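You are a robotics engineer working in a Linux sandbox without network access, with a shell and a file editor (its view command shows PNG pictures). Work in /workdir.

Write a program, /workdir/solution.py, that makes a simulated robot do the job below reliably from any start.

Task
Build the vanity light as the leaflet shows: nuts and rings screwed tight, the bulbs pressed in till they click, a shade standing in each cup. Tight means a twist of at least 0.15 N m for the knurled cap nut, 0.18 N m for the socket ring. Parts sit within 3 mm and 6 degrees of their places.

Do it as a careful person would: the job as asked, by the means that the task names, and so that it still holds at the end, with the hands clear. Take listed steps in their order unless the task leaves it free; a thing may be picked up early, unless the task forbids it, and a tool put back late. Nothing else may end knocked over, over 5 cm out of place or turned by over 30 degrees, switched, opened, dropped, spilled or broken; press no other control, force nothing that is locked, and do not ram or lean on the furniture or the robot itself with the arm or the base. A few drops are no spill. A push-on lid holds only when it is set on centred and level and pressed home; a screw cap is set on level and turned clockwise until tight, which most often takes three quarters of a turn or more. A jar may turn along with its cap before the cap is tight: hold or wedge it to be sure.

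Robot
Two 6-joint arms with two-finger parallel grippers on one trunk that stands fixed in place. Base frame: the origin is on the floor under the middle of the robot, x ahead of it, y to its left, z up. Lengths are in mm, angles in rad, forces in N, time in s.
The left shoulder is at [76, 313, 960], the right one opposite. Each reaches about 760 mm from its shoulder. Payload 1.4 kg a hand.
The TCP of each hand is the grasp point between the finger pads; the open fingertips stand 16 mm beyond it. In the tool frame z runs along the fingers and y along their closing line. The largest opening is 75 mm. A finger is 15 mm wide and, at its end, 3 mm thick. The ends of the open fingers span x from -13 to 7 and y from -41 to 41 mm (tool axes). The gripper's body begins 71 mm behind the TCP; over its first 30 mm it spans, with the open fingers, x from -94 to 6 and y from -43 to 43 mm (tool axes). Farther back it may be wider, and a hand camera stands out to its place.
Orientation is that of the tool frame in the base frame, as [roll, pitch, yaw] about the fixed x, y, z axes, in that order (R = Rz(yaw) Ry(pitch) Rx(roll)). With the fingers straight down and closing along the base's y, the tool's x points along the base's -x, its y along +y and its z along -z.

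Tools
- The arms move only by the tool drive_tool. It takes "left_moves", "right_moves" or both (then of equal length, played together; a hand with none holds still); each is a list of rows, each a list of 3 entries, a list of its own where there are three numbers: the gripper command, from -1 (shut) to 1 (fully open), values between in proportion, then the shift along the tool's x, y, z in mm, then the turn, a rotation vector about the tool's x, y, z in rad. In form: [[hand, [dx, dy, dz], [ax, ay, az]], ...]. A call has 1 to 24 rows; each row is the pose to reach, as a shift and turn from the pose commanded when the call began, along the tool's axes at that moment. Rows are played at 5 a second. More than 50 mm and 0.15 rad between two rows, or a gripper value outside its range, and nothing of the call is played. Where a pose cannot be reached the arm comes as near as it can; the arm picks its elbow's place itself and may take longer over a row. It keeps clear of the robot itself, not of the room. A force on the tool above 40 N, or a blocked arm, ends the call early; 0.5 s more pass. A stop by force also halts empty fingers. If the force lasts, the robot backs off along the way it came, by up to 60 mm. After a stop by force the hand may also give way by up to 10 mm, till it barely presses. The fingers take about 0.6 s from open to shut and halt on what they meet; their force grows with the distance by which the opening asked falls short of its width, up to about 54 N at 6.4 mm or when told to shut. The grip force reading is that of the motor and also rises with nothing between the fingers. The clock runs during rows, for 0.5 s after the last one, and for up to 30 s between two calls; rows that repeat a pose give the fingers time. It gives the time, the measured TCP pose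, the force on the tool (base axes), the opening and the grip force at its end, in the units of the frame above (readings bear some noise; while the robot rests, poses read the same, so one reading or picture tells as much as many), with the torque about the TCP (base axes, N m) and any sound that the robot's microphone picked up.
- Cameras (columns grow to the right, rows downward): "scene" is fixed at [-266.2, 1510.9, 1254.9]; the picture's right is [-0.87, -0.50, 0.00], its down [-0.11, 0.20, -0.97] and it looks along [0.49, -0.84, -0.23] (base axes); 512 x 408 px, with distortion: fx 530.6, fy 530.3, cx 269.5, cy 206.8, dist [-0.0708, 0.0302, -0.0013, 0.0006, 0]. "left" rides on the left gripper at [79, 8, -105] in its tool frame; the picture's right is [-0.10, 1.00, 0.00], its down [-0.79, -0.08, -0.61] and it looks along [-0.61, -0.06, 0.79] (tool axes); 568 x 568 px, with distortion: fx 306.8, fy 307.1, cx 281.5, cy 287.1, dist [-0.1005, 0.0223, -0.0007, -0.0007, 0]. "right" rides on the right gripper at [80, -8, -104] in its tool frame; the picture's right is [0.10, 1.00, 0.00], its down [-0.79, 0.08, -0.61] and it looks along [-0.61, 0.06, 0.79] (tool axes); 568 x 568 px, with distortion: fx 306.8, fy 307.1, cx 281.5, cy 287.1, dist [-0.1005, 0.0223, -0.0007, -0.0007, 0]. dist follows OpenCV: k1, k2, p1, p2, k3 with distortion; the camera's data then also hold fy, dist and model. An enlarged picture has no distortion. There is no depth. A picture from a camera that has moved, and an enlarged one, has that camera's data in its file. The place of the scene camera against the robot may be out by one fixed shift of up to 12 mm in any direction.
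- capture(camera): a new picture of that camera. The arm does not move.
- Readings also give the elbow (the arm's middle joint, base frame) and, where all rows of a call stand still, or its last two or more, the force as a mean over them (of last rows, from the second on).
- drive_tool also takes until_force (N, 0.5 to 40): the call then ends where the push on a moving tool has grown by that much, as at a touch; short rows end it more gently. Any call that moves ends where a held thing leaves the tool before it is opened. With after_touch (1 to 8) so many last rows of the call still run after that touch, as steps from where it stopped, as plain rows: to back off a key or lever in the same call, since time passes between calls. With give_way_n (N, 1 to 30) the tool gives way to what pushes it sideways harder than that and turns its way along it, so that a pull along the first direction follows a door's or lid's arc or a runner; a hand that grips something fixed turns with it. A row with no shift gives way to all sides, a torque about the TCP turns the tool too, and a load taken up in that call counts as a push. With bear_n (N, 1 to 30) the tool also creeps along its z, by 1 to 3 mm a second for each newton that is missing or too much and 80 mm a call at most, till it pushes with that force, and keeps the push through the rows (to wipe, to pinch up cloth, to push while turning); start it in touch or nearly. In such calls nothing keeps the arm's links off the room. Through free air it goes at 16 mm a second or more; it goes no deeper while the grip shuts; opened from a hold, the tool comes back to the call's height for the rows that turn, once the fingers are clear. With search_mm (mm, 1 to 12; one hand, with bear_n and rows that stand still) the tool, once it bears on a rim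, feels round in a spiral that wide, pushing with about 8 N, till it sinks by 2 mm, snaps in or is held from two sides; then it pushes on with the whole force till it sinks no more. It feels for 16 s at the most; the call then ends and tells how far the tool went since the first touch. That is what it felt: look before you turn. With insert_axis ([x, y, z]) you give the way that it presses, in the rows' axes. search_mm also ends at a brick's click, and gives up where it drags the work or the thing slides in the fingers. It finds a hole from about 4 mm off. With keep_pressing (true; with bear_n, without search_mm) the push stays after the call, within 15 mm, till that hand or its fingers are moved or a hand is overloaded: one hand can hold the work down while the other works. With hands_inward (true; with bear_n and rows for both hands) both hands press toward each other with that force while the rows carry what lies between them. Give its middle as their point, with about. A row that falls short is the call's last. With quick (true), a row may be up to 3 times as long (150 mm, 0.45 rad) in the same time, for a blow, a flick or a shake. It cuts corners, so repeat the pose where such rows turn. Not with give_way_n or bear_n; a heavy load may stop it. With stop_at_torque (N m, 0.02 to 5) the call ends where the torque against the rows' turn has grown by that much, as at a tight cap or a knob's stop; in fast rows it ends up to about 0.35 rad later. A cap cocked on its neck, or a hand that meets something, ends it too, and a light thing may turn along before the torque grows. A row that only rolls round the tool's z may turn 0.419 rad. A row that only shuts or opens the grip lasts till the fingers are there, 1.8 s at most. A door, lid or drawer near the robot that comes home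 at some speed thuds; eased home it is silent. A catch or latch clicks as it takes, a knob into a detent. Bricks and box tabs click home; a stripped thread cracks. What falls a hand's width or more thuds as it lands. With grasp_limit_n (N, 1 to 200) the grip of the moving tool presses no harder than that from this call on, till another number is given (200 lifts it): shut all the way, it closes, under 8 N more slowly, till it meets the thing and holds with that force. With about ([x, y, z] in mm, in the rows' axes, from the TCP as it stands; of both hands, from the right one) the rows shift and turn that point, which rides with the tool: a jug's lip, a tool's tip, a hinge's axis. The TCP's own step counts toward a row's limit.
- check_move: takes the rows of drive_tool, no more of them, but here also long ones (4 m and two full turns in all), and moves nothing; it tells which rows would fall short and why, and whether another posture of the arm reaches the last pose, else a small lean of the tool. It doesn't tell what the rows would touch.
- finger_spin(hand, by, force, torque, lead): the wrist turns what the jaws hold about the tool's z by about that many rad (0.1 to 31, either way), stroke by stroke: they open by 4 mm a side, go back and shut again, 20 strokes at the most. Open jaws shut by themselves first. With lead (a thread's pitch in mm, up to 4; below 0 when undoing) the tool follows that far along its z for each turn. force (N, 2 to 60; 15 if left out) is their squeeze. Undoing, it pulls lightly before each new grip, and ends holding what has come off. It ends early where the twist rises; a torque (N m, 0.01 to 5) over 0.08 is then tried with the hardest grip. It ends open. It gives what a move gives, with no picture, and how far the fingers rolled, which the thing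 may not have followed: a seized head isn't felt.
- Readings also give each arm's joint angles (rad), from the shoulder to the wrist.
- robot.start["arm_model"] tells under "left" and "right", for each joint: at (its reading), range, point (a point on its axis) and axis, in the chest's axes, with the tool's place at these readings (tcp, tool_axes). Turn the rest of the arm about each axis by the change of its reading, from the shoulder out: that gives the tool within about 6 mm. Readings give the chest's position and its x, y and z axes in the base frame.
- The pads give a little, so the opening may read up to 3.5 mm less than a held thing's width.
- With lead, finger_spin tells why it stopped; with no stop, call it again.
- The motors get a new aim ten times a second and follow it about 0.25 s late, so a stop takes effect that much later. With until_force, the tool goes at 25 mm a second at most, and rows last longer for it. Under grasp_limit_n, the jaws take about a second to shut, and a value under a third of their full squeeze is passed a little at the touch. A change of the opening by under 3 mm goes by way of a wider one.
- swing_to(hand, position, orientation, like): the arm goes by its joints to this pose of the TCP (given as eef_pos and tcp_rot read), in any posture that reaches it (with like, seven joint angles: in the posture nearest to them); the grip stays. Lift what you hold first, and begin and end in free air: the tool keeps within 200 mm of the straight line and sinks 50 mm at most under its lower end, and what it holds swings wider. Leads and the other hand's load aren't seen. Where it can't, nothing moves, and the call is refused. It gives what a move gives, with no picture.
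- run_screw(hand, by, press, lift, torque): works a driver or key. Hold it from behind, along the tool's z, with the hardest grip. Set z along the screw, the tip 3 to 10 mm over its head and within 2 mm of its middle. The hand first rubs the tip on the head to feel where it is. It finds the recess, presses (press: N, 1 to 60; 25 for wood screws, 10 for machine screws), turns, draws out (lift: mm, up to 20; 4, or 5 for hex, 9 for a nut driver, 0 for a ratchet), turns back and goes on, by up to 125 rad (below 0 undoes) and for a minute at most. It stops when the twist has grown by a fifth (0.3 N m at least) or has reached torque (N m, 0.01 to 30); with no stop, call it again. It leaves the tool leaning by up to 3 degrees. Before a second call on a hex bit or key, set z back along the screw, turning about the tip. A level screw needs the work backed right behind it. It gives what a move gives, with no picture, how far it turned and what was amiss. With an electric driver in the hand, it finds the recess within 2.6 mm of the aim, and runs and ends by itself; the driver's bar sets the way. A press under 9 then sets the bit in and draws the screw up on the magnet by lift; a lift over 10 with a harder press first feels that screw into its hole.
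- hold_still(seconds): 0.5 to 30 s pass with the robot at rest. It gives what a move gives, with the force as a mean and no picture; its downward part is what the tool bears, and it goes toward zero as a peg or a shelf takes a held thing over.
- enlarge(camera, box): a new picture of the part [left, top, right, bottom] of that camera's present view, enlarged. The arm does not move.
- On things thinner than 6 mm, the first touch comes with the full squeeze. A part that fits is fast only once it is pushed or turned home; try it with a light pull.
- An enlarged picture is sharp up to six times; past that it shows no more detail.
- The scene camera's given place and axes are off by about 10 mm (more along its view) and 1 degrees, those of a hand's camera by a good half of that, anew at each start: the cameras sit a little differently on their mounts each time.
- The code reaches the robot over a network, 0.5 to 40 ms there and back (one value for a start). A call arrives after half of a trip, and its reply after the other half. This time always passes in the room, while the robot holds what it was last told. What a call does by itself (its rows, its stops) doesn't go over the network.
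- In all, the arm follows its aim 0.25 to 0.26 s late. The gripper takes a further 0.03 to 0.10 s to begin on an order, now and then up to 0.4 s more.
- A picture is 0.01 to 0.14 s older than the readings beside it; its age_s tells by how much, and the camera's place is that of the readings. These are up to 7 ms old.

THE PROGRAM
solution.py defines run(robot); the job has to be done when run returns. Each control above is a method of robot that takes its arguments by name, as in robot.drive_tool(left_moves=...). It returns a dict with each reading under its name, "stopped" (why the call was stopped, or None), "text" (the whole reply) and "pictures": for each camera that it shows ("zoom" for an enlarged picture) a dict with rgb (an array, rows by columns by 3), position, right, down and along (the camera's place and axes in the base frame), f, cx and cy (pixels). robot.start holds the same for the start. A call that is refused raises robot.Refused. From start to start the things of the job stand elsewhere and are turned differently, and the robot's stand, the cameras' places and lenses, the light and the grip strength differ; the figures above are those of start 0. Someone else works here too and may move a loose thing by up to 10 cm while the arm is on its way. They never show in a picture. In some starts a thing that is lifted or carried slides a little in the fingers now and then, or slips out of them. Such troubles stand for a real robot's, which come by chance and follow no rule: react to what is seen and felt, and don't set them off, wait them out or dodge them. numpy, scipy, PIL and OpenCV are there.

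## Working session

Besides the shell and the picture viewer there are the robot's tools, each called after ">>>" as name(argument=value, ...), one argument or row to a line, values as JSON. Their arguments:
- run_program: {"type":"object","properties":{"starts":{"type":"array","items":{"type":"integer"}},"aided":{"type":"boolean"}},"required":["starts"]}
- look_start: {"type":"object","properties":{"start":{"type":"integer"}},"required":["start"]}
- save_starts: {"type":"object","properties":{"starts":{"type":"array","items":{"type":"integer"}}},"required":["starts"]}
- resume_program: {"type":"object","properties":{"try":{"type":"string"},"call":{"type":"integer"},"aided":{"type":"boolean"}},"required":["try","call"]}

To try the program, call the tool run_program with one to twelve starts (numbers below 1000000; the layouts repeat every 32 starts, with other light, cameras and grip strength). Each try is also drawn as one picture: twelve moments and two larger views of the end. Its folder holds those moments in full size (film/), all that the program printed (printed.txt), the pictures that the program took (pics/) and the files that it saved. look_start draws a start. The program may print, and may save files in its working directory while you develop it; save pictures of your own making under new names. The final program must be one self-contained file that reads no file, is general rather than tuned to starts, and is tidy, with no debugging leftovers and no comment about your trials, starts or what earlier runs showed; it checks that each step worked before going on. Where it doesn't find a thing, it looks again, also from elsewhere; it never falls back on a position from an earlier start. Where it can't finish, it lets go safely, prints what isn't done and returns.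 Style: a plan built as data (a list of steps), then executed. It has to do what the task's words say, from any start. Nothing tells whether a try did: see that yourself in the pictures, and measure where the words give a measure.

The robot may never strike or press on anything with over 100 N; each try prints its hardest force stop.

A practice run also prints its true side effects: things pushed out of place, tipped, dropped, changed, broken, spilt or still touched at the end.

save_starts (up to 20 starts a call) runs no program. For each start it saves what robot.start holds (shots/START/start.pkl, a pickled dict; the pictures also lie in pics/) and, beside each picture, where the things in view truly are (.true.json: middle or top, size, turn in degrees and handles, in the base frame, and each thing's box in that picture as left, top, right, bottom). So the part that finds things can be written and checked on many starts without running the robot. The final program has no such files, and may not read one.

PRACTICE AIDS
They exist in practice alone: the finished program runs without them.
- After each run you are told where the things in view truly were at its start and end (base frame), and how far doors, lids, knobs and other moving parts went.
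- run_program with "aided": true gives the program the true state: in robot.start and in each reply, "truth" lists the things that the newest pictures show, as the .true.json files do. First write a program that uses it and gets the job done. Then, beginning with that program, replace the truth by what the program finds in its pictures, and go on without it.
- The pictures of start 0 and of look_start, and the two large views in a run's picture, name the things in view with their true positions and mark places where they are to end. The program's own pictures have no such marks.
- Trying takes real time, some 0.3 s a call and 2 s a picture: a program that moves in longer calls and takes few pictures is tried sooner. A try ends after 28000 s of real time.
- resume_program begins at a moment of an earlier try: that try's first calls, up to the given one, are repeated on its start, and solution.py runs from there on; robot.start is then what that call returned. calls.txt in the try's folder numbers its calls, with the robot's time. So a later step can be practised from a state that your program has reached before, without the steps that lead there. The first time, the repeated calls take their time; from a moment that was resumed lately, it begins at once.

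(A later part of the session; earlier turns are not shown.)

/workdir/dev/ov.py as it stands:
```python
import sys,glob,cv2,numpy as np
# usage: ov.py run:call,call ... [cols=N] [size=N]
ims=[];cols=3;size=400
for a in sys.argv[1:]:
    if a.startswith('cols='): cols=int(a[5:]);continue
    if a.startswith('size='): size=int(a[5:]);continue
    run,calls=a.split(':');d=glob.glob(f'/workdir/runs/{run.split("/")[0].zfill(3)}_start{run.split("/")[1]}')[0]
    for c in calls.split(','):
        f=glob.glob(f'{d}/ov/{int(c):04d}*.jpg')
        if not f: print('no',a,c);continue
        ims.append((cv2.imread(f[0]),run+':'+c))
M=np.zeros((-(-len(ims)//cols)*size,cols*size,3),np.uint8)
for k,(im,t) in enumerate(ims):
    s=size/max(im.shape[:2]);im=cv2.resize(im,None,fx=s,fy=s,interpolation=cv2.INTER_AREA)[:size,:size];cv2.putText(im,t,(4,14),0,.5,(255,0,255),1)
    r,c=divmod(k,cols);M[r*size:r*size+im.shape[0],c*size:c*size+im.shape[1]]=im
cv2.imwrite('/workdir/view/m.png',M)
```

>>> run_program(
  starts=[2,0,5,1],
  aided=true,
)

```text
start 2: the program ran to its end; ended at 527 s after 248 calls; force stops 0; side effects: light bulb is still touched; picture: runs/024_start2/film.png
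truly, at the start (base frame, mm): cover bar middle [311.0, -72.0, 744.0], turned -90.0 degrees; stem sleeve middle [464.0, 122.0, 750.0], turned -61.0 degrees; shade cup middle [336.0, 181.0, 748.0], turned -73.0 degrees; opal shade middle [354.0, -361.0, 782.0], turned 110.0 degrees; stem sleeve middle [423.0, 180.0, 750.0], turned 51.0 degrees; shade cup middle [490.0, 229.0, 748.0], turned 176.0 degrees; opal shade middle [405.0, -282.0, 782.0], turned 171.0 degrees; stem sleeve middle [397.0, -34.0, 750.0], turned -32.0 degrees; shade cup middle [557.0, 145.0, 748.0], turned -96.0 degrees; opal shade middle [692.0, -353.0, 782.0], turned 151.0 degrees; knurled cap nut middle [379.0, 59.0, 749.0], turned 126.0 degrees; knurled cap nut middle [510.0, -293.0, 749.0], turned 124.0 degrees; socket ring middle [455.0, -187.0, 753.0], turned 102.0 degrees; capsule bulb middle [344.0, -298.0, 766.0], turned -115.0 degrees; socket ring middle [390.0, -199.0, 753.0], turned -172.0 degrees; capsule bulb middle [297.0, -300.0, 766.0], turned -137.0 degrees
truly, at the end (base frame, mm): cover bar middle [541.0, -80.0, 774.0], turned -90.0 degrees; stem sleeve middle [540.0, -79.0, 789.0], turned -81.0 degrees; shade cup middle [336.0, 181.0, 748.0], turned -73.0 degrees; opal shade middle [354.0, -361.0, 782.0], turned 110.0 degrees; stem sleeve middle [423.0, 180.0, 750.0], turned 51.0 degrees; shade cup middle [490.0, 229.0, 748.0], turned 176.0 degrees; opal shade middle [405.0, -282.0, 782.0], turned 171.0 degrees; stem sleeve middle [397.0, -34.0, 750.0], turned -32.0 degrees; shade cup middle [539.0, -79.0, 807.0], turned -97.0 degrees; opal shade middle [692.0, -353.0, 782.0], turned 151.0 degrees; knurled cap nut middle [540.0, -135.0, 794.0], turned 93.0 degrees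; knurled cap nut middle [540.0, -25.0, 794.0], turned 161.0 degrees; socket ring middle [455.0, -187.0, 753.0], turned 102.0 degrees; capsule bulb middle [540.0, -80.0, 902.0], turned -89.0 degrees; socket ring middle [390.0, -199.0, 753.0], turned -172.0 degrees; capsule bulb middle [297.0, -300.0, 766.0], turned -137.0 degrees
put on the bulb at +0 mm: the left arm was stopped: stopped in row 12 (left hand): the arm was blocked; the commanded pose is now the measured one
put on the bulb at +0 mm: there is no room to set the bulb down
put on the bulb at +0 mm: there is no room to set the bulb down

start 0: the program ran to its end; ended at 456 s after 248 calls; force stops 0; side effects: light cover is still touched; picture: runs/024_start0/film.png
truly, at the start (base frame, mm): cover bar middle [380.0, 45.0, 744.0], turned -90.0 degrees; stem sleeve middle [364.0, 270.0, 750.0], turned -100.0 degrees; shade cup middle [435.0, 274.0, 748.0], turned -89.0 degrees; opal shade middle [520.0, -196.0, 782.0], turned -145.0 degrees; stem sleeve middle [461.0, 131.0, 750.0], turned -12.0 degrees; shade cup middle [561.0, 300.0, 748.0], turned 107.0 degrees; opal shade middle [383.0, -212.0, 782.0], turned 157.0 degrees; stem sleeve middle [522.0, 231.0, 750.0], turned 3.0 degrees; shade cup middle [727.0, 310.0, 748.0], turned -179.0 degrees; opal shade middle [490.0, -286.0, 782.0], turned 73.0 degrees; knurled cap nut middle [447.0, 49.0, 749.0], turned -113.0 degrees; knurled cap nut middle [394.0, -282.0, 749.0], turned -144.0 degrees; socket ring middle [608.0, -263.0, 753.0], turned 114.0 degrees; capsule bulb middle [548.0, -29.0, 766.0], turned -46.0 degrees; socket ring middle [487.0, -93.0, 753.0], turned -99.0 degrees; capsule bulb middle [474.0, -24.0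, 766.0], turned 168.0 degrees
truly, at the end (base frame, mm): cover bar middle [590.0, 21.0, 790.0], turned -90.0 degrees; stem sleeve middle [364.0, 270.0, 750.0], turned -100.0 degrees; shade cup middle [435.0, 274.0, 748.0], turned -89.0 degrees; opal shade middle [520.0, -196.0, 782.0], turned -145.0 degrees; stem sleeve middle [461.0, 131.0, 750.0], turned -12.0 degrees; shade cup middle [561.0, 300.0, 748.0], turned 107.0 degrees; opal shade middle [383.0, -212.0, 782.0], turned 157.0 degrees; stem sleeve middle [522.0, 231.0, 750.0], turned 3.0 degrees; shade cup middle [727.0, 310.0, 748.0], turned -179.0 degrees; opal shade middle [490.0, -286.0, 782.0], turned 73.0 degrees; knurled cap nut middle [447.0, 49.0, 749.0], turned -113.0 degrees; knurled cap nut middle [394.0, -282.0, 749.0], turned -144.0 degrees; socket ring middle [608.0, -263.0, 753.0], turned 114.0 degrees; capsule bulb middle [548.0, -29.0, 766.0], turned -46.0 degrees; socket ring middle [487.0, -93.0, 753.0], turned -99.0 degrees; capsule bulb middle [474.0, -24.0, 766.0], turned 168.0 degrees
put on the bar at +0 mm: the bar is stuck on its way down
put on the bar at +0 mm: the bar is not where it should be
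put on the bar at +0 mm: the bar is stuck on its way down

start 5: the program ran to its end; ended at 886 s after 475 calls; force stops 0; side effects: none; picture: runs/024_start5/film.png
truly, at the start (base frame, mm): cover bar middle [328.0, -30.0, 744.0], turned -90.0 degrees; stem sleeve middle [340.0, 243.0, 750.0], turned 60.0 degrees; shade cup middle [407.0, 77.0, 748.0], turned 93.0 degrees; opal shade middle [372.0, -275.0, 782.0], turned 19.0 degrees; stem sleeve middle [398.0, 3.0, 750.0], turned 137.0 degrees; shade cup middle [466.0, 178.0, 748.0], turned -87.0 degrees; opal shade middle [504.0, -279.0, 782.0], turned 21.0 degrees; stem sleeve middle [527.0, 251.0, 750.0], turned -5.0 degrees; shade cup middle [741.0, 267.0, 748.0], turned -19.0 degrees; opal shade middle [585.0, -287.0, 782.0], turned 158.0 degrees; knurled cap nut middle [404.0, 179.0, 749.0], turned -76.0 degrees; knurled cap nut middle [694.0, -311.0, 749.0], turned -24.0 degrees; socket ring middle [461.0, -186.0, 753.0], turned -155.0 degrees; capsule bulb middle [495.0, -133.0, 766.0], turned 144.0 degrees; socket ring middle [413.0, -124.0, 753.0], turned 53.0 degrees; capsule bulb middle [492.0, -43.0, 766.0], turned 60.0 degrees
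truly, at the end (base frame, mm): cover bar middle [540.0, -30.0, 774.0], turned -90.0 degrees; stem sleeve middle [340.0, 243.0, 750.0], turned 60.0 degrees; shade cup middle [407.0, 77.0, 748.0], turned 93.0 degrees; opal shade middle [372.0, -275.0, 782.0], turned 19.0 degrees; stem sleeve middle [398.0, 3.0, 750.0], turned 137.0 degrees; shade cup middle [466.0, 178.0, 748.0], turned -87.0 degrees; opal shade middle [504.0, -279.0, 782.0], turned 21.0 degrees; stem sleeve middle [527.0, 251.0, 750.0], turned -5.0 degrees; shade cup middle [741.0, 267.0, 748.0], turned -19.0 degrees; opal shade middle [585.0, -287.0, 782.0], turned 158.0 degrees; knurled cap nut middle [540.0, 25.0, 794.0], turned -106.0 degrees; knurled cap nut middle [558.0, 55.0, 788.0], turned -24.0 degrees; socket ring middle [461.0, -186.0, 753.0], turned -155.0 degrees; capsule bulb middle [495.0, -133.0, 766.0], turned 144.0 degrees; socket ring middle [413.0, -124.0, 753.0], turned 53.0 degrees; capsule bulb middle [492.0, -43.0, 766.0], turned 60.0 degrees
put on the bar at +0 mm: the bar is not where it should be
put on the nut at -55 mm: the nut is not where it should be
put on the nut at +55 mm: the nut cannot be brought to its place
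put on the nut at +55 mm: the nut cannot be brought to its place
put on the nut at +55 mm: no nut is in sight

start 1: the program ran to its end; ended at 767 s after 738 calls; force stops 0; side effects: none; picture: runs/024_start1/film.png
truly, at the start (base frame, mm): cover bar middle [272.0, 16.0, 744.0], turned -90.0 degrees; stem sleeve middle [303.0, 248.0, 750.0], turned -79.0 degrees; shade cup middle [349.0, 80.0, 748.0], turned 5.0 degrees; opal shade middle [266.0, -196.0, 782.0], turned -173.0 degrees; stem sleeve middle [354.0, 321.0, 750.0], turned 68.0 degrees; shade cup middle [432.0, 359.0, 748.0], turned 128.0 degrees; opal shade middle [471.0, -213.0, 782.0], turned -65.0 degrees; stem sleeve middle [512.0, 359.0, 750.0], turned 170.0 degrees; shade cup middle [621.0, 361.0, 748.0], turned 26.0 degrees; opal shade middle [708.0, -204.0, 782.0], turned -106.0 degrees; knurled cap nut middle [362.0, 203.0, 749.0], turned 1.0 degrees; knurled cap nut middle [346.0, -48.0, 749.0], turned -6.0 degrees; socket ring middle [433.0, 41.0, 753.0], turned -122.0 degrees; capsule bulb middle [237.0, 226.0, 766.0], turned 110.0 degrees; socket ring middle [411.0, -35.0, 753.0], turned 119.0 degrees; capsule bulb middle [247.0, 287.0, 766.0], turned -65.0 degrees
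truly, at the end (base frame, mm): cover bar middle [491.0, 69.0, 774.0], turned -90.0 degrees; stem sleeve middle [303.0, 248.0, 750.0], turned -79.0 degrees; shade cup middle [349.0, 80.0, 748.0], turned 5.0 degrees; stem sleeve middle [354.0, 321.0, 750.0], turned 68.0 degrees; shade cup middle [432.0, 359.0, 748.0], turned 128.0 degrees; opal shade middle [471.0, -213.0, 782.0], turned -65.0 degrees; stem sleeve middle [489.0, 70.0, 789.0], turned 128.0 degrees; shade cup middle [489.0, 71.0, 807.0], turned -5.0 degrees; knurled cap nut middle [490.0, 15.0, 794.0], turned -52.0 degrees; knurled cap nut middle [490.0, 125.0, 794.0], turned 33.0 degrees; socket ring middle [490.0, 70.0, 816.0], turned -161.0 degrees; capsule bulb middle [237.0, 226.0, 766.0], turned 110.0 degrees; socket ring middle [411.0, -35.0, 753.0], turned 119.0 degrees; capsule bulb middle [283.0, 148.0, 766.0], turned -100.0 degrees; socket ring middle [366.0, -215.0, 753.0], turned -77.0 degrees; capsule bulb middle [423.0, 231.0, 766.0], turned 31.0 degrees
put on the bulb at +0 mm: the bulb did not go on
put on the bulb at +0 mm: the right arm was stopped: out of reach
put on the bulb at +0 mm: the right arm was stopped: out of reach
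```

```bash
cd /workdir; W=200 dev/lg 24 2 0 9999 "  see|  mv" | head -150
```

```text
 0 0.0 take_stock 
 0 0.0 find_base 
 40 59.4 >> missing [] 
 40 59.4 scene ['base(544,-86,740)' 'bar(314,-76,740)' 'shade(407,-287,739)' 'shade(356,-365,739)' 'shade(694,-360,739)' 'cup(562,138,740)' 'cup(496,223,740)' 'cup(342,176,740)' 'sleeve(401,-39,740)' 
 40 59.4 STEP 0 put on the bar at +0 mm
 40 59.4 CHECKPOINT step 0 cpu 19
 40 59.4 fetch bar 0.0
 40 59.4 >> choice right 3.21 34.38 [25.34 -0 19.66] 
 40 59.4 pick right bar(314,-76,740) 
 41 76.1 check_around right 
 47 81.5 >> grasp [1.84 0.99 0.78 0.17 -0.39 0.11] 
 48 83.2 grip r (0 50) 55.40 47.50
 52 88.0 enter right 
 56 99.3 >> dragged 1 [0.21 0.69 -10.29 -0.28 -5.79 0.01] [0.0 0.1 -0.5] 
 57 102.3 >> righted [0.92 -1.33 -11.48 -1.47 -0.1 -0.22] 
 58 102.3 >> entered [0.33 -0.4 -12.57 -1.56 0.07 -0.08] [-0.06 0.94 -0.34] TRUE [0 0] foot 75 tilt 2 yaw -90 BEL [0.4 -0.3] 78.8
 58 102.3 lower right 
 58 102.3 >> lowered 0.00 [0.4 0.34 49.03] TRUE [0 0] foot 75 tilt 2 yaw -90 BEL [0.4 -0.3] 78.8
 59 105.3 >> lowered 0.00 [0.73 -0.88 31.61] TRUE [-1 -1] foot 59 tilt 1 yaw -90 BEL [-0.8 -0.6] 61.4
 60 108.3 >> lowered 0.00 [0.24 -0.2 15.27] TRUE [0 -1] foot 43 tilt 0 yaw -90 BEL [-0.2 -0.2] 45.1
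 61 111.2 >> lowered 0.00 [-0.52 0.34 0.99] TRUE [1 0] foot 30 tilt 0 yaw -90 BEL [0.4 0.5] 30.8
 61 111.2 let_go right 73.600000000
 63 114.7 check_seat right bar(541,-85,769) 
 64 114.7 >> seat [-0.4 0.46 -0.25] TRUE [1 0] foot 30 tilt 0 yaw -90 BEL [0.5 0.4] 29.5
 64 114.7 STEP 1 put on the nut at -55 mm
 64 114.7 CHECKPOINT step 1 cpu 20
 64 114.7 fetch nut -55.0
 64 114.7 >> choice right 0.51 34.38 [-4.63 2.67 20.16] 
 64 114.7 pick right nut(510,-298,739) 
 65 120.3 check_around right 
 72 129.2 >> grasp [0.16 -0.69 -0.09 0.12 0.11 -0.24] 
 73 130.5 grip r (0 35) 22.10 31.60
 78 135.6 enter right 
 82 147.9 >> dragged 1 [2.73 1.22 -6.38 3.22 -11.46 0.49] [-0.8 0.2 4.6] 
 83 150.8 >> righted [1.69 -0.36 -6.13 -0.85 0.09 -0.36] 
 84 150.8 >> entered [1.67 0.41 -6.09 -0.68 0.19 -0.3 ] [0.93 0.22 -0.3 ] TRUE [0 55] foot 45 tilt 0 yaw 161 BEL [2.2 55.5] 43.4
 84 150.8 lower right 
 84 150.8 >> lowered 0.00 [1.55 -0.75 -1.59] TRUE [0 55] foot 45 tilt 0 yaw 161 BEL [2.2 55.5] 43.4
 84 150.8 let_go right 16.5
 86 153.6 check_seat right nut(542,-31,784) 
 87 153.6 >> seat [0.56 -0.09 0.51] TRUE [0 55] foot 45 tilt 0 yaw 161 BEL [1 55.3] 45.5
 87 153.6 STEP 3 put on the nut at +55 mm
 87 153.6 CHECKPOINT step 3 cpu 22
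 87 153.6 fetch nut 55.0
 87 153.6 >> choice right 0.18 25.78 [-2.82 -3.36 20.45] 
 87 153.6 pick right nut(381,54,740) 
 88 156.4 check_around right 
 94 161.7 >> grasp [1.49 -1.78 -0.19 -0.04 0.26 -0.35] 
 95 163.0 grip r (0 35) 21.60 32.80
 100 167.7 enter right 
 104 179.6 >> dragged 1 [1.65 3.75 -6.05 4.59 -10.33 0.64] [-2.4 -0.9 4.7] 
 105 182.6 >> righted [-0.06 2.21 -6.06 0.53 0.77 -0.14] 
 106 182.6 >> entered [0.88 0.63 -6.28 0.41 0.9 -0.31] [0.82 0.36 -0.44] TRUE [0 -55] foot 45 tilt 0 yaw 93 BEL [0.6 -54.4] 43.2
 106 182.6 lower right 
 106 182.6 >> lowered 0.00 [0.44 1 -1.78] TRUE [0 -55] foot 45 tilt 0 yaw 93 BEL [0.6 -54.4] 43.2
 106 182.6 let_go right 16.5
 108 185.2 check_seat right nut(541,-141,785) 
 109 185.2 >> seat [0.1 -0.08 -0.73] TRUE [0 -55] foot 45 tilt 0 yaw 93 BEL [-0.3 -55.1] 44.3
 109 185.2 STEP 5 put on the sleeve at +0 mm
 109 185.2 CHECKPOINT step 5 cpu 23
 109 185.2 fetch sleeve 0.0
 109 185.2 >> choice right 0.37 42.97 [-4.74 -3.98 19.98] 
 109 185.2 pick right sleeve(467,116,740) 
 110 188.9 check_around right 
 117 197.7 >> grasp [1.98 -0.19 1.53 0.47 -0.4 -0.14] 
 118 199.1 grip r (0 35) 28.70 32.80
 123 203.8 enter right 
 127 215.5 >> dragged 1 [-0.17 1.99 -11.48 3.1 -7.69 0.3 ] [-2.5 -2.1 3.5] 
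 128 218.5 >> righted [-0.78 0.3 -11.35 -0.45 0.56 -0.32] 
 129 218.5 >> entered [-0.63 0.34 -11.3 -0.41 0.25 -0.31] [0.9 0.39 -0.19] TRUE [-1 0] foot 81 tilt 1 yaw -82 BEL [-0.5 0.4] 80.1
 129 218.5 lower right 
 129 218.5 >> lowered 0.00 [-0.7 0.11 41.4 ] TRUE [-1 0] foot 81 tilt 1 yaw -82 BEL [-0.5 0.4] 80.1
 130 221.5 >> lowered 0.00 [-0.19 -0.5 25.23] TRUE [-1 -1] foot 65 tilt 0 yaw -82 BEL [-0.3 -0.4] 63.9
 131 224.5 >> lowered 0.00 [-0.63 -0.12 8.68] TRUE [-1 0] foot 48 tilt 0 yaw -82 BEL [-0.6 0.1] 47.4
 132 227.4 >> lowered 0.00 [0.21 0.91 -0.39] TRUE [0 1] foot 39 tilt 0 yaw -82 BEL [0.5 0.8] 38.3
 132 227.4 let_go right 64.7
 134 230.7 check_seat right sleeve(542,-86,778) 
 135 230.7 >> seat [-0.75 0.18 -0.17] TRUE [0 1] foot 39 tilt 0 yaw -81 BEL [-0.6 0.4] 38.5
 135 230.7 STEP 8 put on the cup at +0 mm
 135 230.7 CHECKPOINT step 8 cpu 25
 135 230.7 fetch cup 0.0
 135 230.7 >> choice left 0.77 42.97 [-4.74 3.98 19.48] 
 135 230.7 pick left cup(560,138,740) 
 137 239.0 check_around left 
 143 244.3 >> grasp [-0.67 -1.15 -1.28 -0.07 -0.05 -0.2 ] 
 144 245.7 grip l (0 35) 56.20 34.80
 149 250.8 enter left 
 153 262.7 >> dragged 1 [3.87 -1.59 -12.41 -6.57 -6.64 0.26] [1.0 0.3 1.6] 
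 154 265.6 >> righted [2.55 -2.8 -9.58 -0.1 0.4 -0.46] 
 155 265.6 >> entered [3.13 -2.2 -10.07 -0.17 0.36 -0.33] [0.71 -0.69 -0.17] TRUE [0 1] foot 82 tilt 1 yaw -97 BEL [3.2 -2.2] 81.3
 155 265.6 lower left 
 155 265.6 >> lowered 0.00 [3.16 -2.17 22.83] TRUE [0 1] foot 82 tilt 1 yaw -97 BEL [3.2 -2.2] 81.3
 156 268.7 >> lowered 0.00 [2.91 -2.41 11.85] TRUE [-1 1] foot 71 tilt 1 yaw -96 BEL [2.8 -2.3] 70.4
 157 271.7 >> lowered 0.00 [2.7 -2.21 2.87] TRUE [-1 1] foot 63 tilt 1 yaw -96 BEL [2.6 -2.1] 61.4
 157 271.7 let_go left 44.900000000
 159 274.8 check_seat left cup(543,-87,798) 
 160 274.8 >> seat [-0.76 0.6 0.13] TRUE [-1 1] foot 59 tilt 0 yaw -96 BEL [-0.7 0.6] 58.6
 160 274.8 STEP 11 put on the ring at +0 mm
 160 274.8 CHECKPOINT step 11 cpu 27
 160 274.8 fetch ring 0.0
 160 274.8 >> choice right 0.37 34.38 [-4.09 -3.43 32.66] 
 160 274.8 pick right ring(453,37,740) 
 162 285.8 check_around right 
 169 294.7 >> grasp [1.77 -1.88 -0.07 0.18 -0.13 -0.26] 
 170 296.1 grip r (0 35) 31.70 32.20
 175 300.6 enter right 
 179 312.6 >> dragged 1 [-1.18 2.64 -10.6 3.63 -8.21 0.54] [-1.1 -1.0 2.6] 
 180 315.6 >> righted [-1.78 1.05 -10.53 -0.43 0.47 -0.16] 
 181 315.6 >> entered [-1.67 1.03 -10.47 -0.36 -0.02 -0.16] [0.87 0.38 -0.32] TRUE [-85 -107] foot 0 tilt 0 yaw 102 BEL [-1.6 1.1] 80.9
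 181 315.6 lower right 
 181 315.6 >> lowered 0.00 [-1.92 0.38 13.93] TRUE [-85 -107] foot 0 tilt 0 yaw 102 BEL [-1.6 1.1] 80.9
 182 318.6 >> lowered 0.00 [-0.39 -0.06 -0.5 ] TRUE [-85 -107] foot 0 tilt 0 yaw 102 BEL [-0.4 0.2] 66.5
 182 318.6 let_go right 36.400000000
 184 321.5 check_seat right ring(543,-87,807) 
 185 321.5 >> seat [-1.26 0.05 0.08] TRUE [-85 -107] foot 0 tilt 0 yaw 102 BEL [-1 0.5] 67.1
 185 321.5 STEP 12 screw tight the ring at +0 mm
 185 321.5 CHECKPOINT step 12 cpu 30
 187 324.7 >> start [-0.81 -0.02 65.45] TRUE [-85 -107] foot 0 tilt 0 yaw 102 BEL [0.1 0.9] 65.4
 189 330.7 >> stroke right 1.92 0.08 [-0.52 0 -0.85] 
 190 335.4 >> back [0.26 1.08 1.19] 
 191 339.9 >> turned 1.92 0.04 32.00 27.00 -0.83 [1.15 0.18 1.11] 
 192 344.9 >> back [1.7 1.51 0.03] 
 193 349.2 >> turned 3.84 0.05 31.30 21.80 -0.85 [2.15 -0.7 0.15] 
 194 354.4 >> back [1.04 0.9 -0.2 ] 
 195 358.9 >> turned 5.76 0.01 31.70 32.20 -0.72 [1.44 -0.03 -0.07] 
 196 364.1 >> back [0.64 0.59 -0.53] 
 197 368.4 >> turned 7.68 0.02 31.30 22.00 -0.35 [1.06 0.1 -0.15] 
 198 373.5 >> back [0.35 1.11 0.45] 
 199 378.1 >> turned 9.60 0.00 31.90 27.00 -0.66 [1.52 -0.07 0.47] 
 200 383.2 >> back [0.54 0.75 -0.5 ] 
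 201 387.6 >> turned 11.52 0.02 31.60 21.80 -0.31 [1.15 -0.09 -0.31] 
 202 392.7 >> back [-0.18 0.56 -1.42] 
 203 397.1 >> turned 13.44 0.06 31.80 27.00 0.68 [0.78 0.31 -1.35] 
 204 402.3 >> back [0.89 0.59 1.78] 
 205 406.7 >> turned 15.36 0.00 31.40 27.40 -0.56 [1.11 -0.3 1.47] 
 206 411.9 >> back [0.55 0.5 -1.46] 
 207 416.5 >> turned 17.28 0.05 31.60 27.40 0.46 [0.88 0.32 -1.27] 
 208 421.9 >> back [-0 -0.04 -1.77] 
 209 426.4 >> turned 19.20 0.13 32.10 27.00 1.70 [0.16 0.73 -1.71] 
 210 431.5 >> back [0.86 0.54 2.57] 
 211 435.6 TEXT drive_tool stopped in row 17 (right hand): the held thing left the tool; the commanded pose is now the measured one stopped in row 17 (right hand): the held thing left the tool; the co
 211 435.6 >> turned 21.12 inf 32.50 0.50 -0.10 [13.49 -5.35 1.62] 
 212 440.3 >> back [-0.16 3.18 4.26] 
 212 440.3 tighten right 0.08
 213 441.2 grip r (0 200) 30.70 57.90
 214 442.2 >> tighten 0.26 
 215 443.1 >> tighten 0.57 
 217 446.4 >> back [-0.15 5.39 17.43] 
 218 448.1 check_seat right ring(543,-87,802) 
 219 448.1 >> seat [0.35 0.16 1.05] TRUE [-85 -107] foot 0 tilt 0 yaw 102 BEL [0.1 -0.5] 63.3
```

```bash
cd /workdir; W=330 dev/lg 24 2 219 9999 | head -80
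```

```text
 219 448.1 see r zoom bas0.61 rin0.78
 219 448.1 >> seat [0.35 0.16 1.05] TRUE [-85 -107] foot 0 tilt 0 yaw 102 BEL [0.1 -0.5] 63.3
 219 448.1 STEP 17 put on the bulb at +0 mm
 219 448.1 CHECKPOINT step 17 cpu 31
 219 448.1 fetch bulb 0.0
 219 448.1 >> choice left 0.96 60.16 [4.78 5.7 44.03] 
 219 448.1 pick left bulb(345,-303,739) 
 220 454.5 mv r 15 at [317 -460 1020] asked [-873 -831 622 362 -391 -420] err [-7 81 -87 16 24 55] [17 -10.4 -0.2] lag [3 -108 100 -1 -35 -66] F [4.2 -2.4 2.4] w 42.70
 222 461.3 mv l 27 at [344 -296 887] asked [-1654 893 -472 -1327 57 528] err [3 5 1 -3 -2 2] [1.2 0.8 -3.2] lag [-7 16 -20 -12 13 9] F [-2.4 4.0 1.2] w 31.80
 222 461.3 check_around left 
 223 461.3 see l wide sha0.92 sha0.80 sha0.64 bul0.75 bul0.78
 224 463.0 mv l 3 at [343 -292 812] asked [-5 105 66 -175 4 -1] err [3 15 2 7 -2 -7] [0.1 4.3 -11.9] lag [-7 6 11 -22 13 -4] F [0.3 0.6 1.4] w 31.80
 225 463.0 see l zoom bul0.73
 226 464.8 mv l 4 at [345 -298 788] asked [-6 66 -5 -91 5 10] err [4 5 2 -12 -1 2] [2.3 0.6 -1.6] lag [-8 16 -21 -3 12 9] F [-3.1 6.1 3.0] w 31.80
 227 464.8 see l zoom bul0.72
 231 476.9 mv l 3 at [346 -294 779] asked [0 6 0 0 0 0] err [2 7 0 -0 -1 -1] [0.9 1.7 -4.2] lag [-2 14 -3 0 1 1] F [-1.5 2.2 2.2] w 31.80
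 231 476.9 >> grasp [-4.4 -3.24 4.35 -0.15 -0.02 -0.25] 
 232 478.8 grip l (0 20) 14.80 16.30
 233 480.5 mv l 4 at [349 -293 815] asked [1 -89 2 87 -1 -1] err [6 11 -6 -3 -5 -6] [3.2 1 -4 ] lag [-1 -40 -14 14 -6 -5] F [-0.8 -0.4 -3.0] w 14.80
 234 480.5 see l zoom bul0.65
 235 483.9 mv l 12 at [537 -73 880] asked [446 -342 487 -286 -5 0] err [11 16 -2 -4 -3 3] [3.9 5.1 -7.5] lag [-7 4 14 -16 -8 8] F [0.5 -0.5 1.5] w 14.80
 236 483.9 see l wide bas0.55
 237 483.9 see l zoom bas0.37 bul0.65
 237 483.9 enter left 
 238 487.1 mv l 10 at [533 -75 871] asked [-6 56 156 -418 -9 18] err [4 10 -4 -4 -3 -0] [1.9 1.3 -3.3] lag [-9 9 16 -16 -8 11] F [0.7 1.0 2.7] w 14.80
 239 487.1 see l zoom bas0.61 bul0.69
 241 496.1 >> dragged 1 [-1.05 3.9 -3.88 -4.57 -3.4 -0.01] [2.8 -3.7 0.0] 
 242 499.0 TEXT drive_tool None heard: snap
 242 499.0 >> righted [0.61 1.53 -10.74 -0.56 0.02 -0.86] 
 243 499.0 see l zoom bas-0.04 bul0.55
 243 499.0 >> entered [0.52 1.67 -11.26 -0.66 -0.2 -0.8 ] [0.67 -0.68 0.3 ] TRUE [-1 1] foot 81 tilt 2 yaw -89 BEL [0.5 2 ] 80.1
 243 499.0 press_home left 
 244 502.1 >> home 4 [0.5 -0.93 -0.45] [-7.0 4.3 8.3] TRUE [0 0] foot 81 tilt 0 yaw -89 BEL [1 0.7] 78.6
 245 505.0 >> home 7 [0.19 -0.07 -1.62] [-9.6 7.4 12.4] TRUE [0 0] foot 81 tilt 0 yaw -89 BEL [0.3 0.2] 77.5
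 246 508.4 TEXT drive_tool stopped in row 12 (left hand): the arm was blocked; the commanded pose is now the measured one stops so far: 1 | stopped in row 12 (left hand): the arm was blocked; the commanded pose is now the measured one
 246 508.4 TROUBLE in press_home the left arm was stopped: stopped in row 12 (left hand): the arm was blocked; the commanded pose is now the measured one
 246 508.4 PRINT put on the bulb at +0 mm: the left arm was stopped: stopped in row 12 (left hand): the arm was blocked; the commanded pose is now the measured one
 246 508.4 withdraw left
 247 510.4 TEXT drive_tool None heard: pop | stops so far: 1
 247 510.4 mv l 6 at [534 -77 912] asked [2 -133 -46 179 -2 -1] err [2 10 -9 14 -1 -6] [0.9 1 -5.2] lag [3 -39 -11 -4 -10 -5] F [-0.2 0.2 -3.7] w 14.80
 247 510.4 set_down left
 247 510.4 TROUBLE in set_down there is no room to set the bulb down
 247 510.4 PRINT put on the bulb at +0 mm: there is no room to set the bulb down
 247 510.4 withdraw left
 248 527.3 TEXT drive_tool None stops so far: 1
 248 527.3 mv l 2 at [534 -78 914] asked [0 -10 -6 16 -0 -0] err [-1 7 -9 15 0 -0] [-0.2 -0.3 -3.3] lag [1 -35 -12 -4 -0 0] F [-0.6 1.2 -3.1] w 14.80
 248 527.3 set_down left
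 248 527.3 TROUBLE in set_down there is no room to set the bulb down
 248 527.3 PRINT put on the bulb at +0 mm: there is no room to set the bulb down
```

```bash
cd /workdir; W=200 dev/lg 24 0 40 9999 "  see|  mv|CHECKP|scene" | head -120
```

```text
 40 60.4 >> missing [] 
 40 60.4 STEP 0 put on the bar at +0 mm
 40 60.4 fetch bar 0.0
 40 60.4 >> choice left 15.74 -0.00 [-1 0 18.5] 
 40 60.4 pick left bar(375,42,740) 
 42 82.9 check_around left 
 48 88.5 >> grasp [1.82 1.72 0.34 0.24 0.03 0.18] 
 49 89.9 grip l (0 50) 55.60 54.20
 51 91.7 set_down left 
 56 97.4 let_go left 40.0
 58 100.3 >> choice left 8.56 22.92 [-4.04 -1.79 11.75] 
 58 100.3 pick left bar(318,-32,740) 
 59 102.5 check_around left 
 66 111.5 >> grasp [1.07 -0.75 0.57 -0.49 -0.31 -0.12] 
 67 113.0 grip l (0 50) 55.40 54.10
 71 118.4 enter left 
 75 129.8 >> dragged 1 [2.25 2.08 -10.87 -0.23 -5.73 0.53] [-6.3 2.9 -0.2] 
 76 132.7 >> righted [0.78 0.61 -15.25 0.45 0.52 0.08] 
 77 132.7 >> entered [-0.82 0.85 -17.72 0.92 0.95 0.02] [0.06 -0.86 -0.5 ] TRUE [-1 1] foot 71 tilt 1 yaw -90 BEL [-0.7 0.8] 73.7
 77 132.7 lower left 
 77 132.7 >> lowered 6.00 [-0.85 -0.82 43.88] TRUE [-1 1] foot 71 tilt 1 yaw -90 BEL [-0.7 0.8] 73.7
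 78 135.8 >> lowered 6.00 [0.14 -0.09 26.76] TRUE [-1 0] foot 55 tilt 0 yaw -90 BEL [-0.1 -0.1] 56.6
 79 138.8 >> lowered 6.00 [1.31 -0.16 15.02] TRUE [0 0] foot 44 tilt 1 yaw -90 BEL [-0.2 -1.3] 44.8
 80 141.7 >> lowered 6.00 [0.59 0.38 14.63] TRUE [0 0] foot 44 tilt 1 yaw -90 BEL [0.4 -0.6] 44.4
 82 146.2 >> lowered 6.00 [0.46 -0.74 14.41] TRUE [-1 1] foot 44 tilt 0 yaw -90 BEL [-0.7 -0.4] 44.2
 84 150.8 >> lowered 6.00 [0.15 -0.68 14.34] TRUE [-1 1] foot 44 tilt 0 yaw -90 BEL [-0.7 -0.1] 44.1
 86 155.3 >> lowered 6.00 [0.36 -0.32 14.44] TRUE [0 1] foot 44 tilt 0 yaw -90 BEL [-0.3 -0.3] 44.2
 88 159.8 >> lowered 6.00 [0.4 -0.6 14.1] TRUE [-1 1] foot 44 tilt 0 yaw -90 BEL [-0.6 -0.4] 43.9
 90 164.3 >> lowered 6.00 [0.47 -0.49 14.25] TRUE [-1 1] foot 44 tilt 0 yaw -90 BEL [-0.5 -0.4] 44.0
 92 169.0 >> lowered 6.00 [0.8 0.32 14.82] TRUE [0 1] foot 44 tilt 0 yaw -90 BEL [0.3 -0.8] 44.6
 94 173.7 >> lowered 6.00 [0.69 -0.14 14.76] TRUE [0 1] foot 43 tilt 1 yaw -90 BEL [-0.2 -0.6] 44.6
 96 178.2 >> lowered 6.00 [0.26 -0.33 14.55] TRUE [-1 1] foot 44 tilt 0 yaw -90 BEL [-0.3 -0.2] 44.4
 98 182.9 TROUBLE in lower the bar is stuck on its way down
 98 182.9 PRINT put on the bar at +0 mm: the bar is stuck on its way down
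 98 182.9 withdraw left
 99 187.5 set_down left
 104 194.9 let_go left 40.0
 107 202.3 withdraw right
 108 203.0 grip r (88.8,) 74.80 0.00
 108 203.0 take_stock 
 145 260.0 >> missing [] 
 145 260.0 fetch bar 0.0
 145 260.0 >> choice left 8.47 22.92 [-4.04 -1.79 11.75] 
 145 260.0 pick left bar(319,-30,740) 
 147 271.5 check_around left 
 150 273.5 TROUBLE in pick the bar is not where it should be
 150 273.5 PRINT put on the bar at +0 mm: the bar is not where it should be
 150 273.5 withdraw left
 151 274.5 grip l (88.7,) 74.70 0.10
 153 281.3 withdraw right
 154 282.1 grip r (88.8,) 74.80 0.10
 154 282.1 take_stock 
 191 339.9 >> missing [] 
 191 339.9 fetch bar 0.0
 191 339.9 >> choice right 15.53 -0.00 [1 -0 18.5] 
 191 339.9 pick right bar(344,-13,739) 
 192 348.0 check_around right 
 198 353.5 >> grasp [-0.05 0.29 -0.67 -0.1 0.31 -0.27] 
 199 355.0 grip r (0 50) 55.30 54.00
 201 356.8 set_down right 
 206 365.6 let_go right 40.0
 208 368.5 >> choice left 8.45 22.92 [-4.04 -1.79 11.75] 
 208 368.5 pick left bar(318,-32,740) 
 210 377.1 check_around left 
 217 386.1 >> grasp [1.41 -0.22 1.71 0.02 0.13 0.39] 
 218 387.6 grip l (0 50) 55.70 53.60
 222 393.0 enter left 
 226 404.3 >> dragged 1 [1.66 2.22 -9.71 -0.13 -6.08 0.48] [-3.9 0.7 1.2] 
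 227 407.2 >> righted [0.38 0.86 -8.5 0.61 0.2 -0.03] 
 228 407.2 >> entered [-0.62 0.67 -9.5 0.98 0.45 -0.07] [0.06 -0.86 -0.5 ] TRUE [-1 1] foot 80 tilt 1 yaw -90 BEL [-0.6 0.6] 81.9
 228 407.2 lower left 
 228 407.2 >> lowered 8.00 [-0.66 -0.62 52.1 ] TRUE [-1 1] foot 80 tilt 1 yaw -90 BEL [-0.6 0.6] 81.9
 229 410.3 >> lowered 8.00 [1.31 0.17 33.28] TRUE [0 0] foot 61 tilt 0 yaw -90 BEL [0.2 -1.3] 63.1
 230 413.3 >> lowered 8.00 [1.44 -0.04 19.6 ] TRUE [0 -1] foot 49 tilt 1 yaw -90 BEL [-0.1 -1.4] 49.4
 231 416.2 >> lowered 8.00 [1.57 -0.33 15.13] TRUE [0 -1] foot 45 tilt 1 yaw -90 BEL [-0.3 -1.5] 44.9
 232 419.2 >> lowered 8.00 [1.31 -0.12 15.25] TRUE [0 0] foot 44 tilt 1 yaw -90 BEL [-0.1 -1.3] 45.0
 234 423.7 >> lowered 8.00 [0.49 -0.66 15.01] TRUE [-1 0] foot 45 tilt 0 yaw -90 BEL [-0.6 -0.5] 44.8
 236 428.4 >> lowered 8.00 [0.11 0.02 15.25] TRUE [0 1] foot 45 tilt 0 yaw -90 BEL [0 -0.1] 45.0
 238 432.9 >> lowered 8.00 [1.37 -0.09 15.37] TRUE [0 0] foot 44 tilt 1 yaw -90 BEL [-0.1 -1.3] 45.2
 240 437.6 >> lowered 8.00 [0.52 -0.89 15.04] TRUE [-1 1] foot 44 tilt 0 yaw -90 BEL [-0.9 -0.5] 44.8
 242 442.1 >> lowered 8.00 [0.48 -0.74 15.05] TRUE [-1 1] foot 45 tilt 0 yaw -90 BEL [-0.7 -0.5] 44.8
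 244 446.8 >> lowered 8.00 [0.6 -0.25 15.42] TRUE [0 1] foot 45 tilt 0 yaw -90 BEL [-0.2 -0.6] 45.2
 246 451.6 >> lowered 8.00 [0.78 -0.68 15.16] TRUE [-1 1] foot 45 tilt 0 yaw -90 BEL [-0.7 -0.8] 45.0
 248 456.3 TROUBLE in lower the bar is stuck on its way down
 248 456.3 PRINT put on the bar at +0 mm: the bar is stuck on its way down
```

```bash
cd /workdir; W=230 dev/lg 24 0 76 84 "CHECKP|scene" | head -40; ls runs/024_start0/film; ls runs/024_start0/ov | tr '\n' ' '
```

```text
 76 132.7 >> righted [0.78 0.61 -15.25 0.45 0.52 0.08] 
 77 132.7 see l wide bas0.66 bar0.77
 77 132.7 >> entered [-0.82 0.85 -17.72 0.92 0.95 0.02] [0.06 -0.86 -0.5 ] TRUE [-1 1] foot 71 tilt 1 yaw -90 BEL [-0.7 0.8] 73.7
 77 132.7 lower left 
 77 132.7 >> lowered 6.00 [-0.85 -0.82 43.88] TRUE [-1 1] foot 71 tilt 1 yaw -90 BEL [-0.7 0.8] 73.7
 78 135.8 >> lowered 6.00 [0.14 -0.09 26.76] TRUE [-1 0] foot 55 tilt 0 yaw -90 BEL [-0.1 -0.1] 56.6
 79 138.8 >> lowered 6.00 [1.31 -0.16 15.02] TRUE [0 0] foot 44 tilt 1 yaw -90 BEL [-0.2 -1.3] 44.8
 80 141.7 >> lowered 6.00 [0.59 0.38 14.63] TRUE [0 0] foot 44 tilt 1 yaw -90 BEL [0.4 -0.6] 44.4
 81 143.3 mv l 3 at [584 21 803] asked [1 -0 -26 32 -2 -2] err [1 -2 1 1 -2 -6] [0.3 0.3 1.1] lag [4 -14 -28 -1 -10 -7] F [-3.6 1.3 -2.5] w 55.40
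 82 146.2 >> lowered 6.00 [0.46 -0.74 14.41] TRUE [-1 1] foot 44 tilt 0 yaw -90 BEL [-0.7 -0.4] 44.2
 83 147.8 mv l 3 at [585 21 808] asked [1 -0 -25 26 1 0] err [1 -2 -20 19 0 1] [1.3 0.3 6.4] lag [3 -14 -7 -19 10 -3] F [-7.7 2.6 -3.4] w 55.40
 84 150.8 >> lowered 6.00 [0.15 -0.68 14.34] TRUE [-1 1] foot 44 tilt 0 yaw -90 BEL [-0.7 -0.1] 44.1
00_0s.png
01_28s.png
02_47s.png
03_85s.png
04_110s.png
05_139s.png
06_174s.png
07_207s.png
08_260s.png
09_330s.png
10_386s.png
11_456s.png
0003.jpg 0005.jpg 0007.jpg 0009.jpg 0011.jpg 0013.jpg 0015.jpg 0017.jpg 0019.jpg 0021.jpg 0024.jpg 0026.jpg 0028.jpg 0030.jpg 0032.jpg 0034.jpg 0036.jpg 0038.jpg 0040.jpg 0043.jpg 0045.jpg 0047.jpg 0051.jpg 0053.jpg 0054.jpg 0060.jpg 0062.jpg 0064.jpg 0069.jpg 0071.jpg 0073.jpg 0077.jpg 0101.jpg 0102.jpg 0110.jpg 0112.jpg 0114.jpg 0116.jpg 0118.jpg 0120.jpg 0122.jpg 0124.jpg 0126.jpg 0129.jpg 0131.jpg 0133.jpg 0135.jpg 0137.jpg 0139.jpg 0141.jpg 0143.jpg 0145.jpg 0148.jpg 0150.jpg 0156.jpg 0158.jpg 0160.jpg 0162.jpg 0164.jpg 0166.jpg 0168.jpg 0170.jpg 0172.jpg 0175.jpg 0177.jpg 0179.jpg 0181.jpg 0183.jpg 0185.jpg 0187.jpg 0189.jpg 0191.jpg 0193.jpg 0195.jpg 0197.jpg 0201.jpg 0203.jpg 0204.jpg 0211.jpg 0213.jpg 0215.jpg 0220.jpg 0222.jpg 0224.jpg 0228.jpg 
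```

View /workdir/runs/024_start0/film.png

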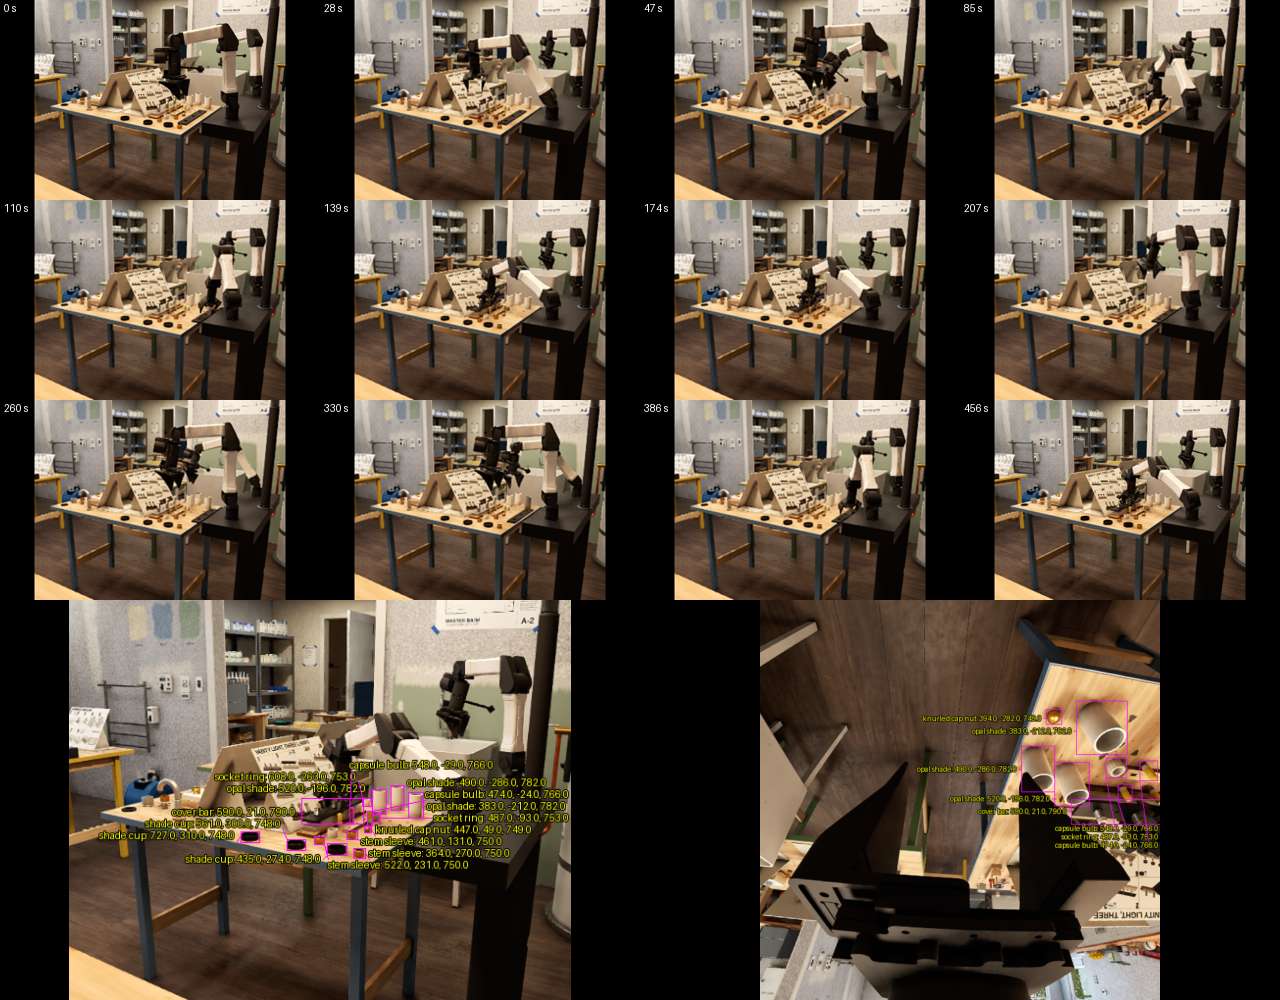

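```bash
cd /workdir; python3 dev/ov.py 24/0:77,228,148,150 cols=2 size=560; cat dev/off.py; W=200 dev/lg 24 0 145 151
```

```text
import sys;sys.path.insert(0,'/workdir')
import importlib.util,os
src=open('/workdir/dev/lib.py').read()+open('/workdir/dev/harness.py').read()
exec(compile(src,'libh','exec'))
print=_print
DEV['proxy']=None
def load(run,start,cp=None):
    import glob
    fs=sorted(glob.glob('/workdir/runs/%03d_start%d/cp/*.pkl'%(run,start)),key=lambda f:int(f.split('/')[-1][:-4]))
    f=fs[0] if cp is None else [f for f in fs if f.endswith('/%d.pkl'%cp)][0]
    return Loader(open(f,'rb')).load()[1]
 145 260.0 see r wide bas0.79
 145 260.0 >> missing [] 
 145 260.0 scene ['base(585,16,740)' 'shade(376,-213,740)' 'shade(513,-199,740)' 'shade(482,-289,740)' 'cup(557,296,739)' 'cup(431,271,739)' 'cup(724,305,739)' 'ring(513,151,739)' 'sleeve(456,127,739)
 145 260.0 fetch bar 0.0
 145 260.0 >> choice left 8.47 22.92 [-4.04 -1.79 11.75] 
 145 260.0 pick left bar(319,-30,740) 
 146 267.3 mv r 11 at [298 -449 1023] asked [-680 -523 310 382 -98 5] err [-0 -10 -2 6 -4 6] [-1.9 -0.1 3.1] lag [-4 -17 15 9 -7 5] F [3.4 -0.9 2.6] w 74.80
 147 271.5 mv l 17 at [307 -28 890] asked [-1518 258 279 -854 72 -114] err [-2 6 -9 9 -1 1] [-0.4 -0.8 -0.2] lag [-3 15 22 -24 12 -12] F [0.3 0.7 1.9] w 74.70
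 147 271.5 check_around left 
 148 271.5 see l wide bas0.77 sha0.79 sha0.77 rin0.73 rin0.46 bul0.55 bul0.60 bar0.76
 149 273.5 mv l 4 at [307 -23 789] asked [1 195 179 -380 1 0] err [2 0 6 1 3 2] [-0.4 3.2 -1.7] lag [2 21 7 -16 8 -2] F [-0.1 0.4 1.7] w 74.70
 150 273.5 see l wide bar-0.02
 150 273.5 see l wide bar0.21
 150 273.5 TROUBLE in pick the bar is not where it should be
 150 273.5 PRINT put on the bar at +0 mm: the bar is not where it should be
 150 273.5 withdraw left
 151 274.5 grip l (88.7,) 74.70 0.10
```

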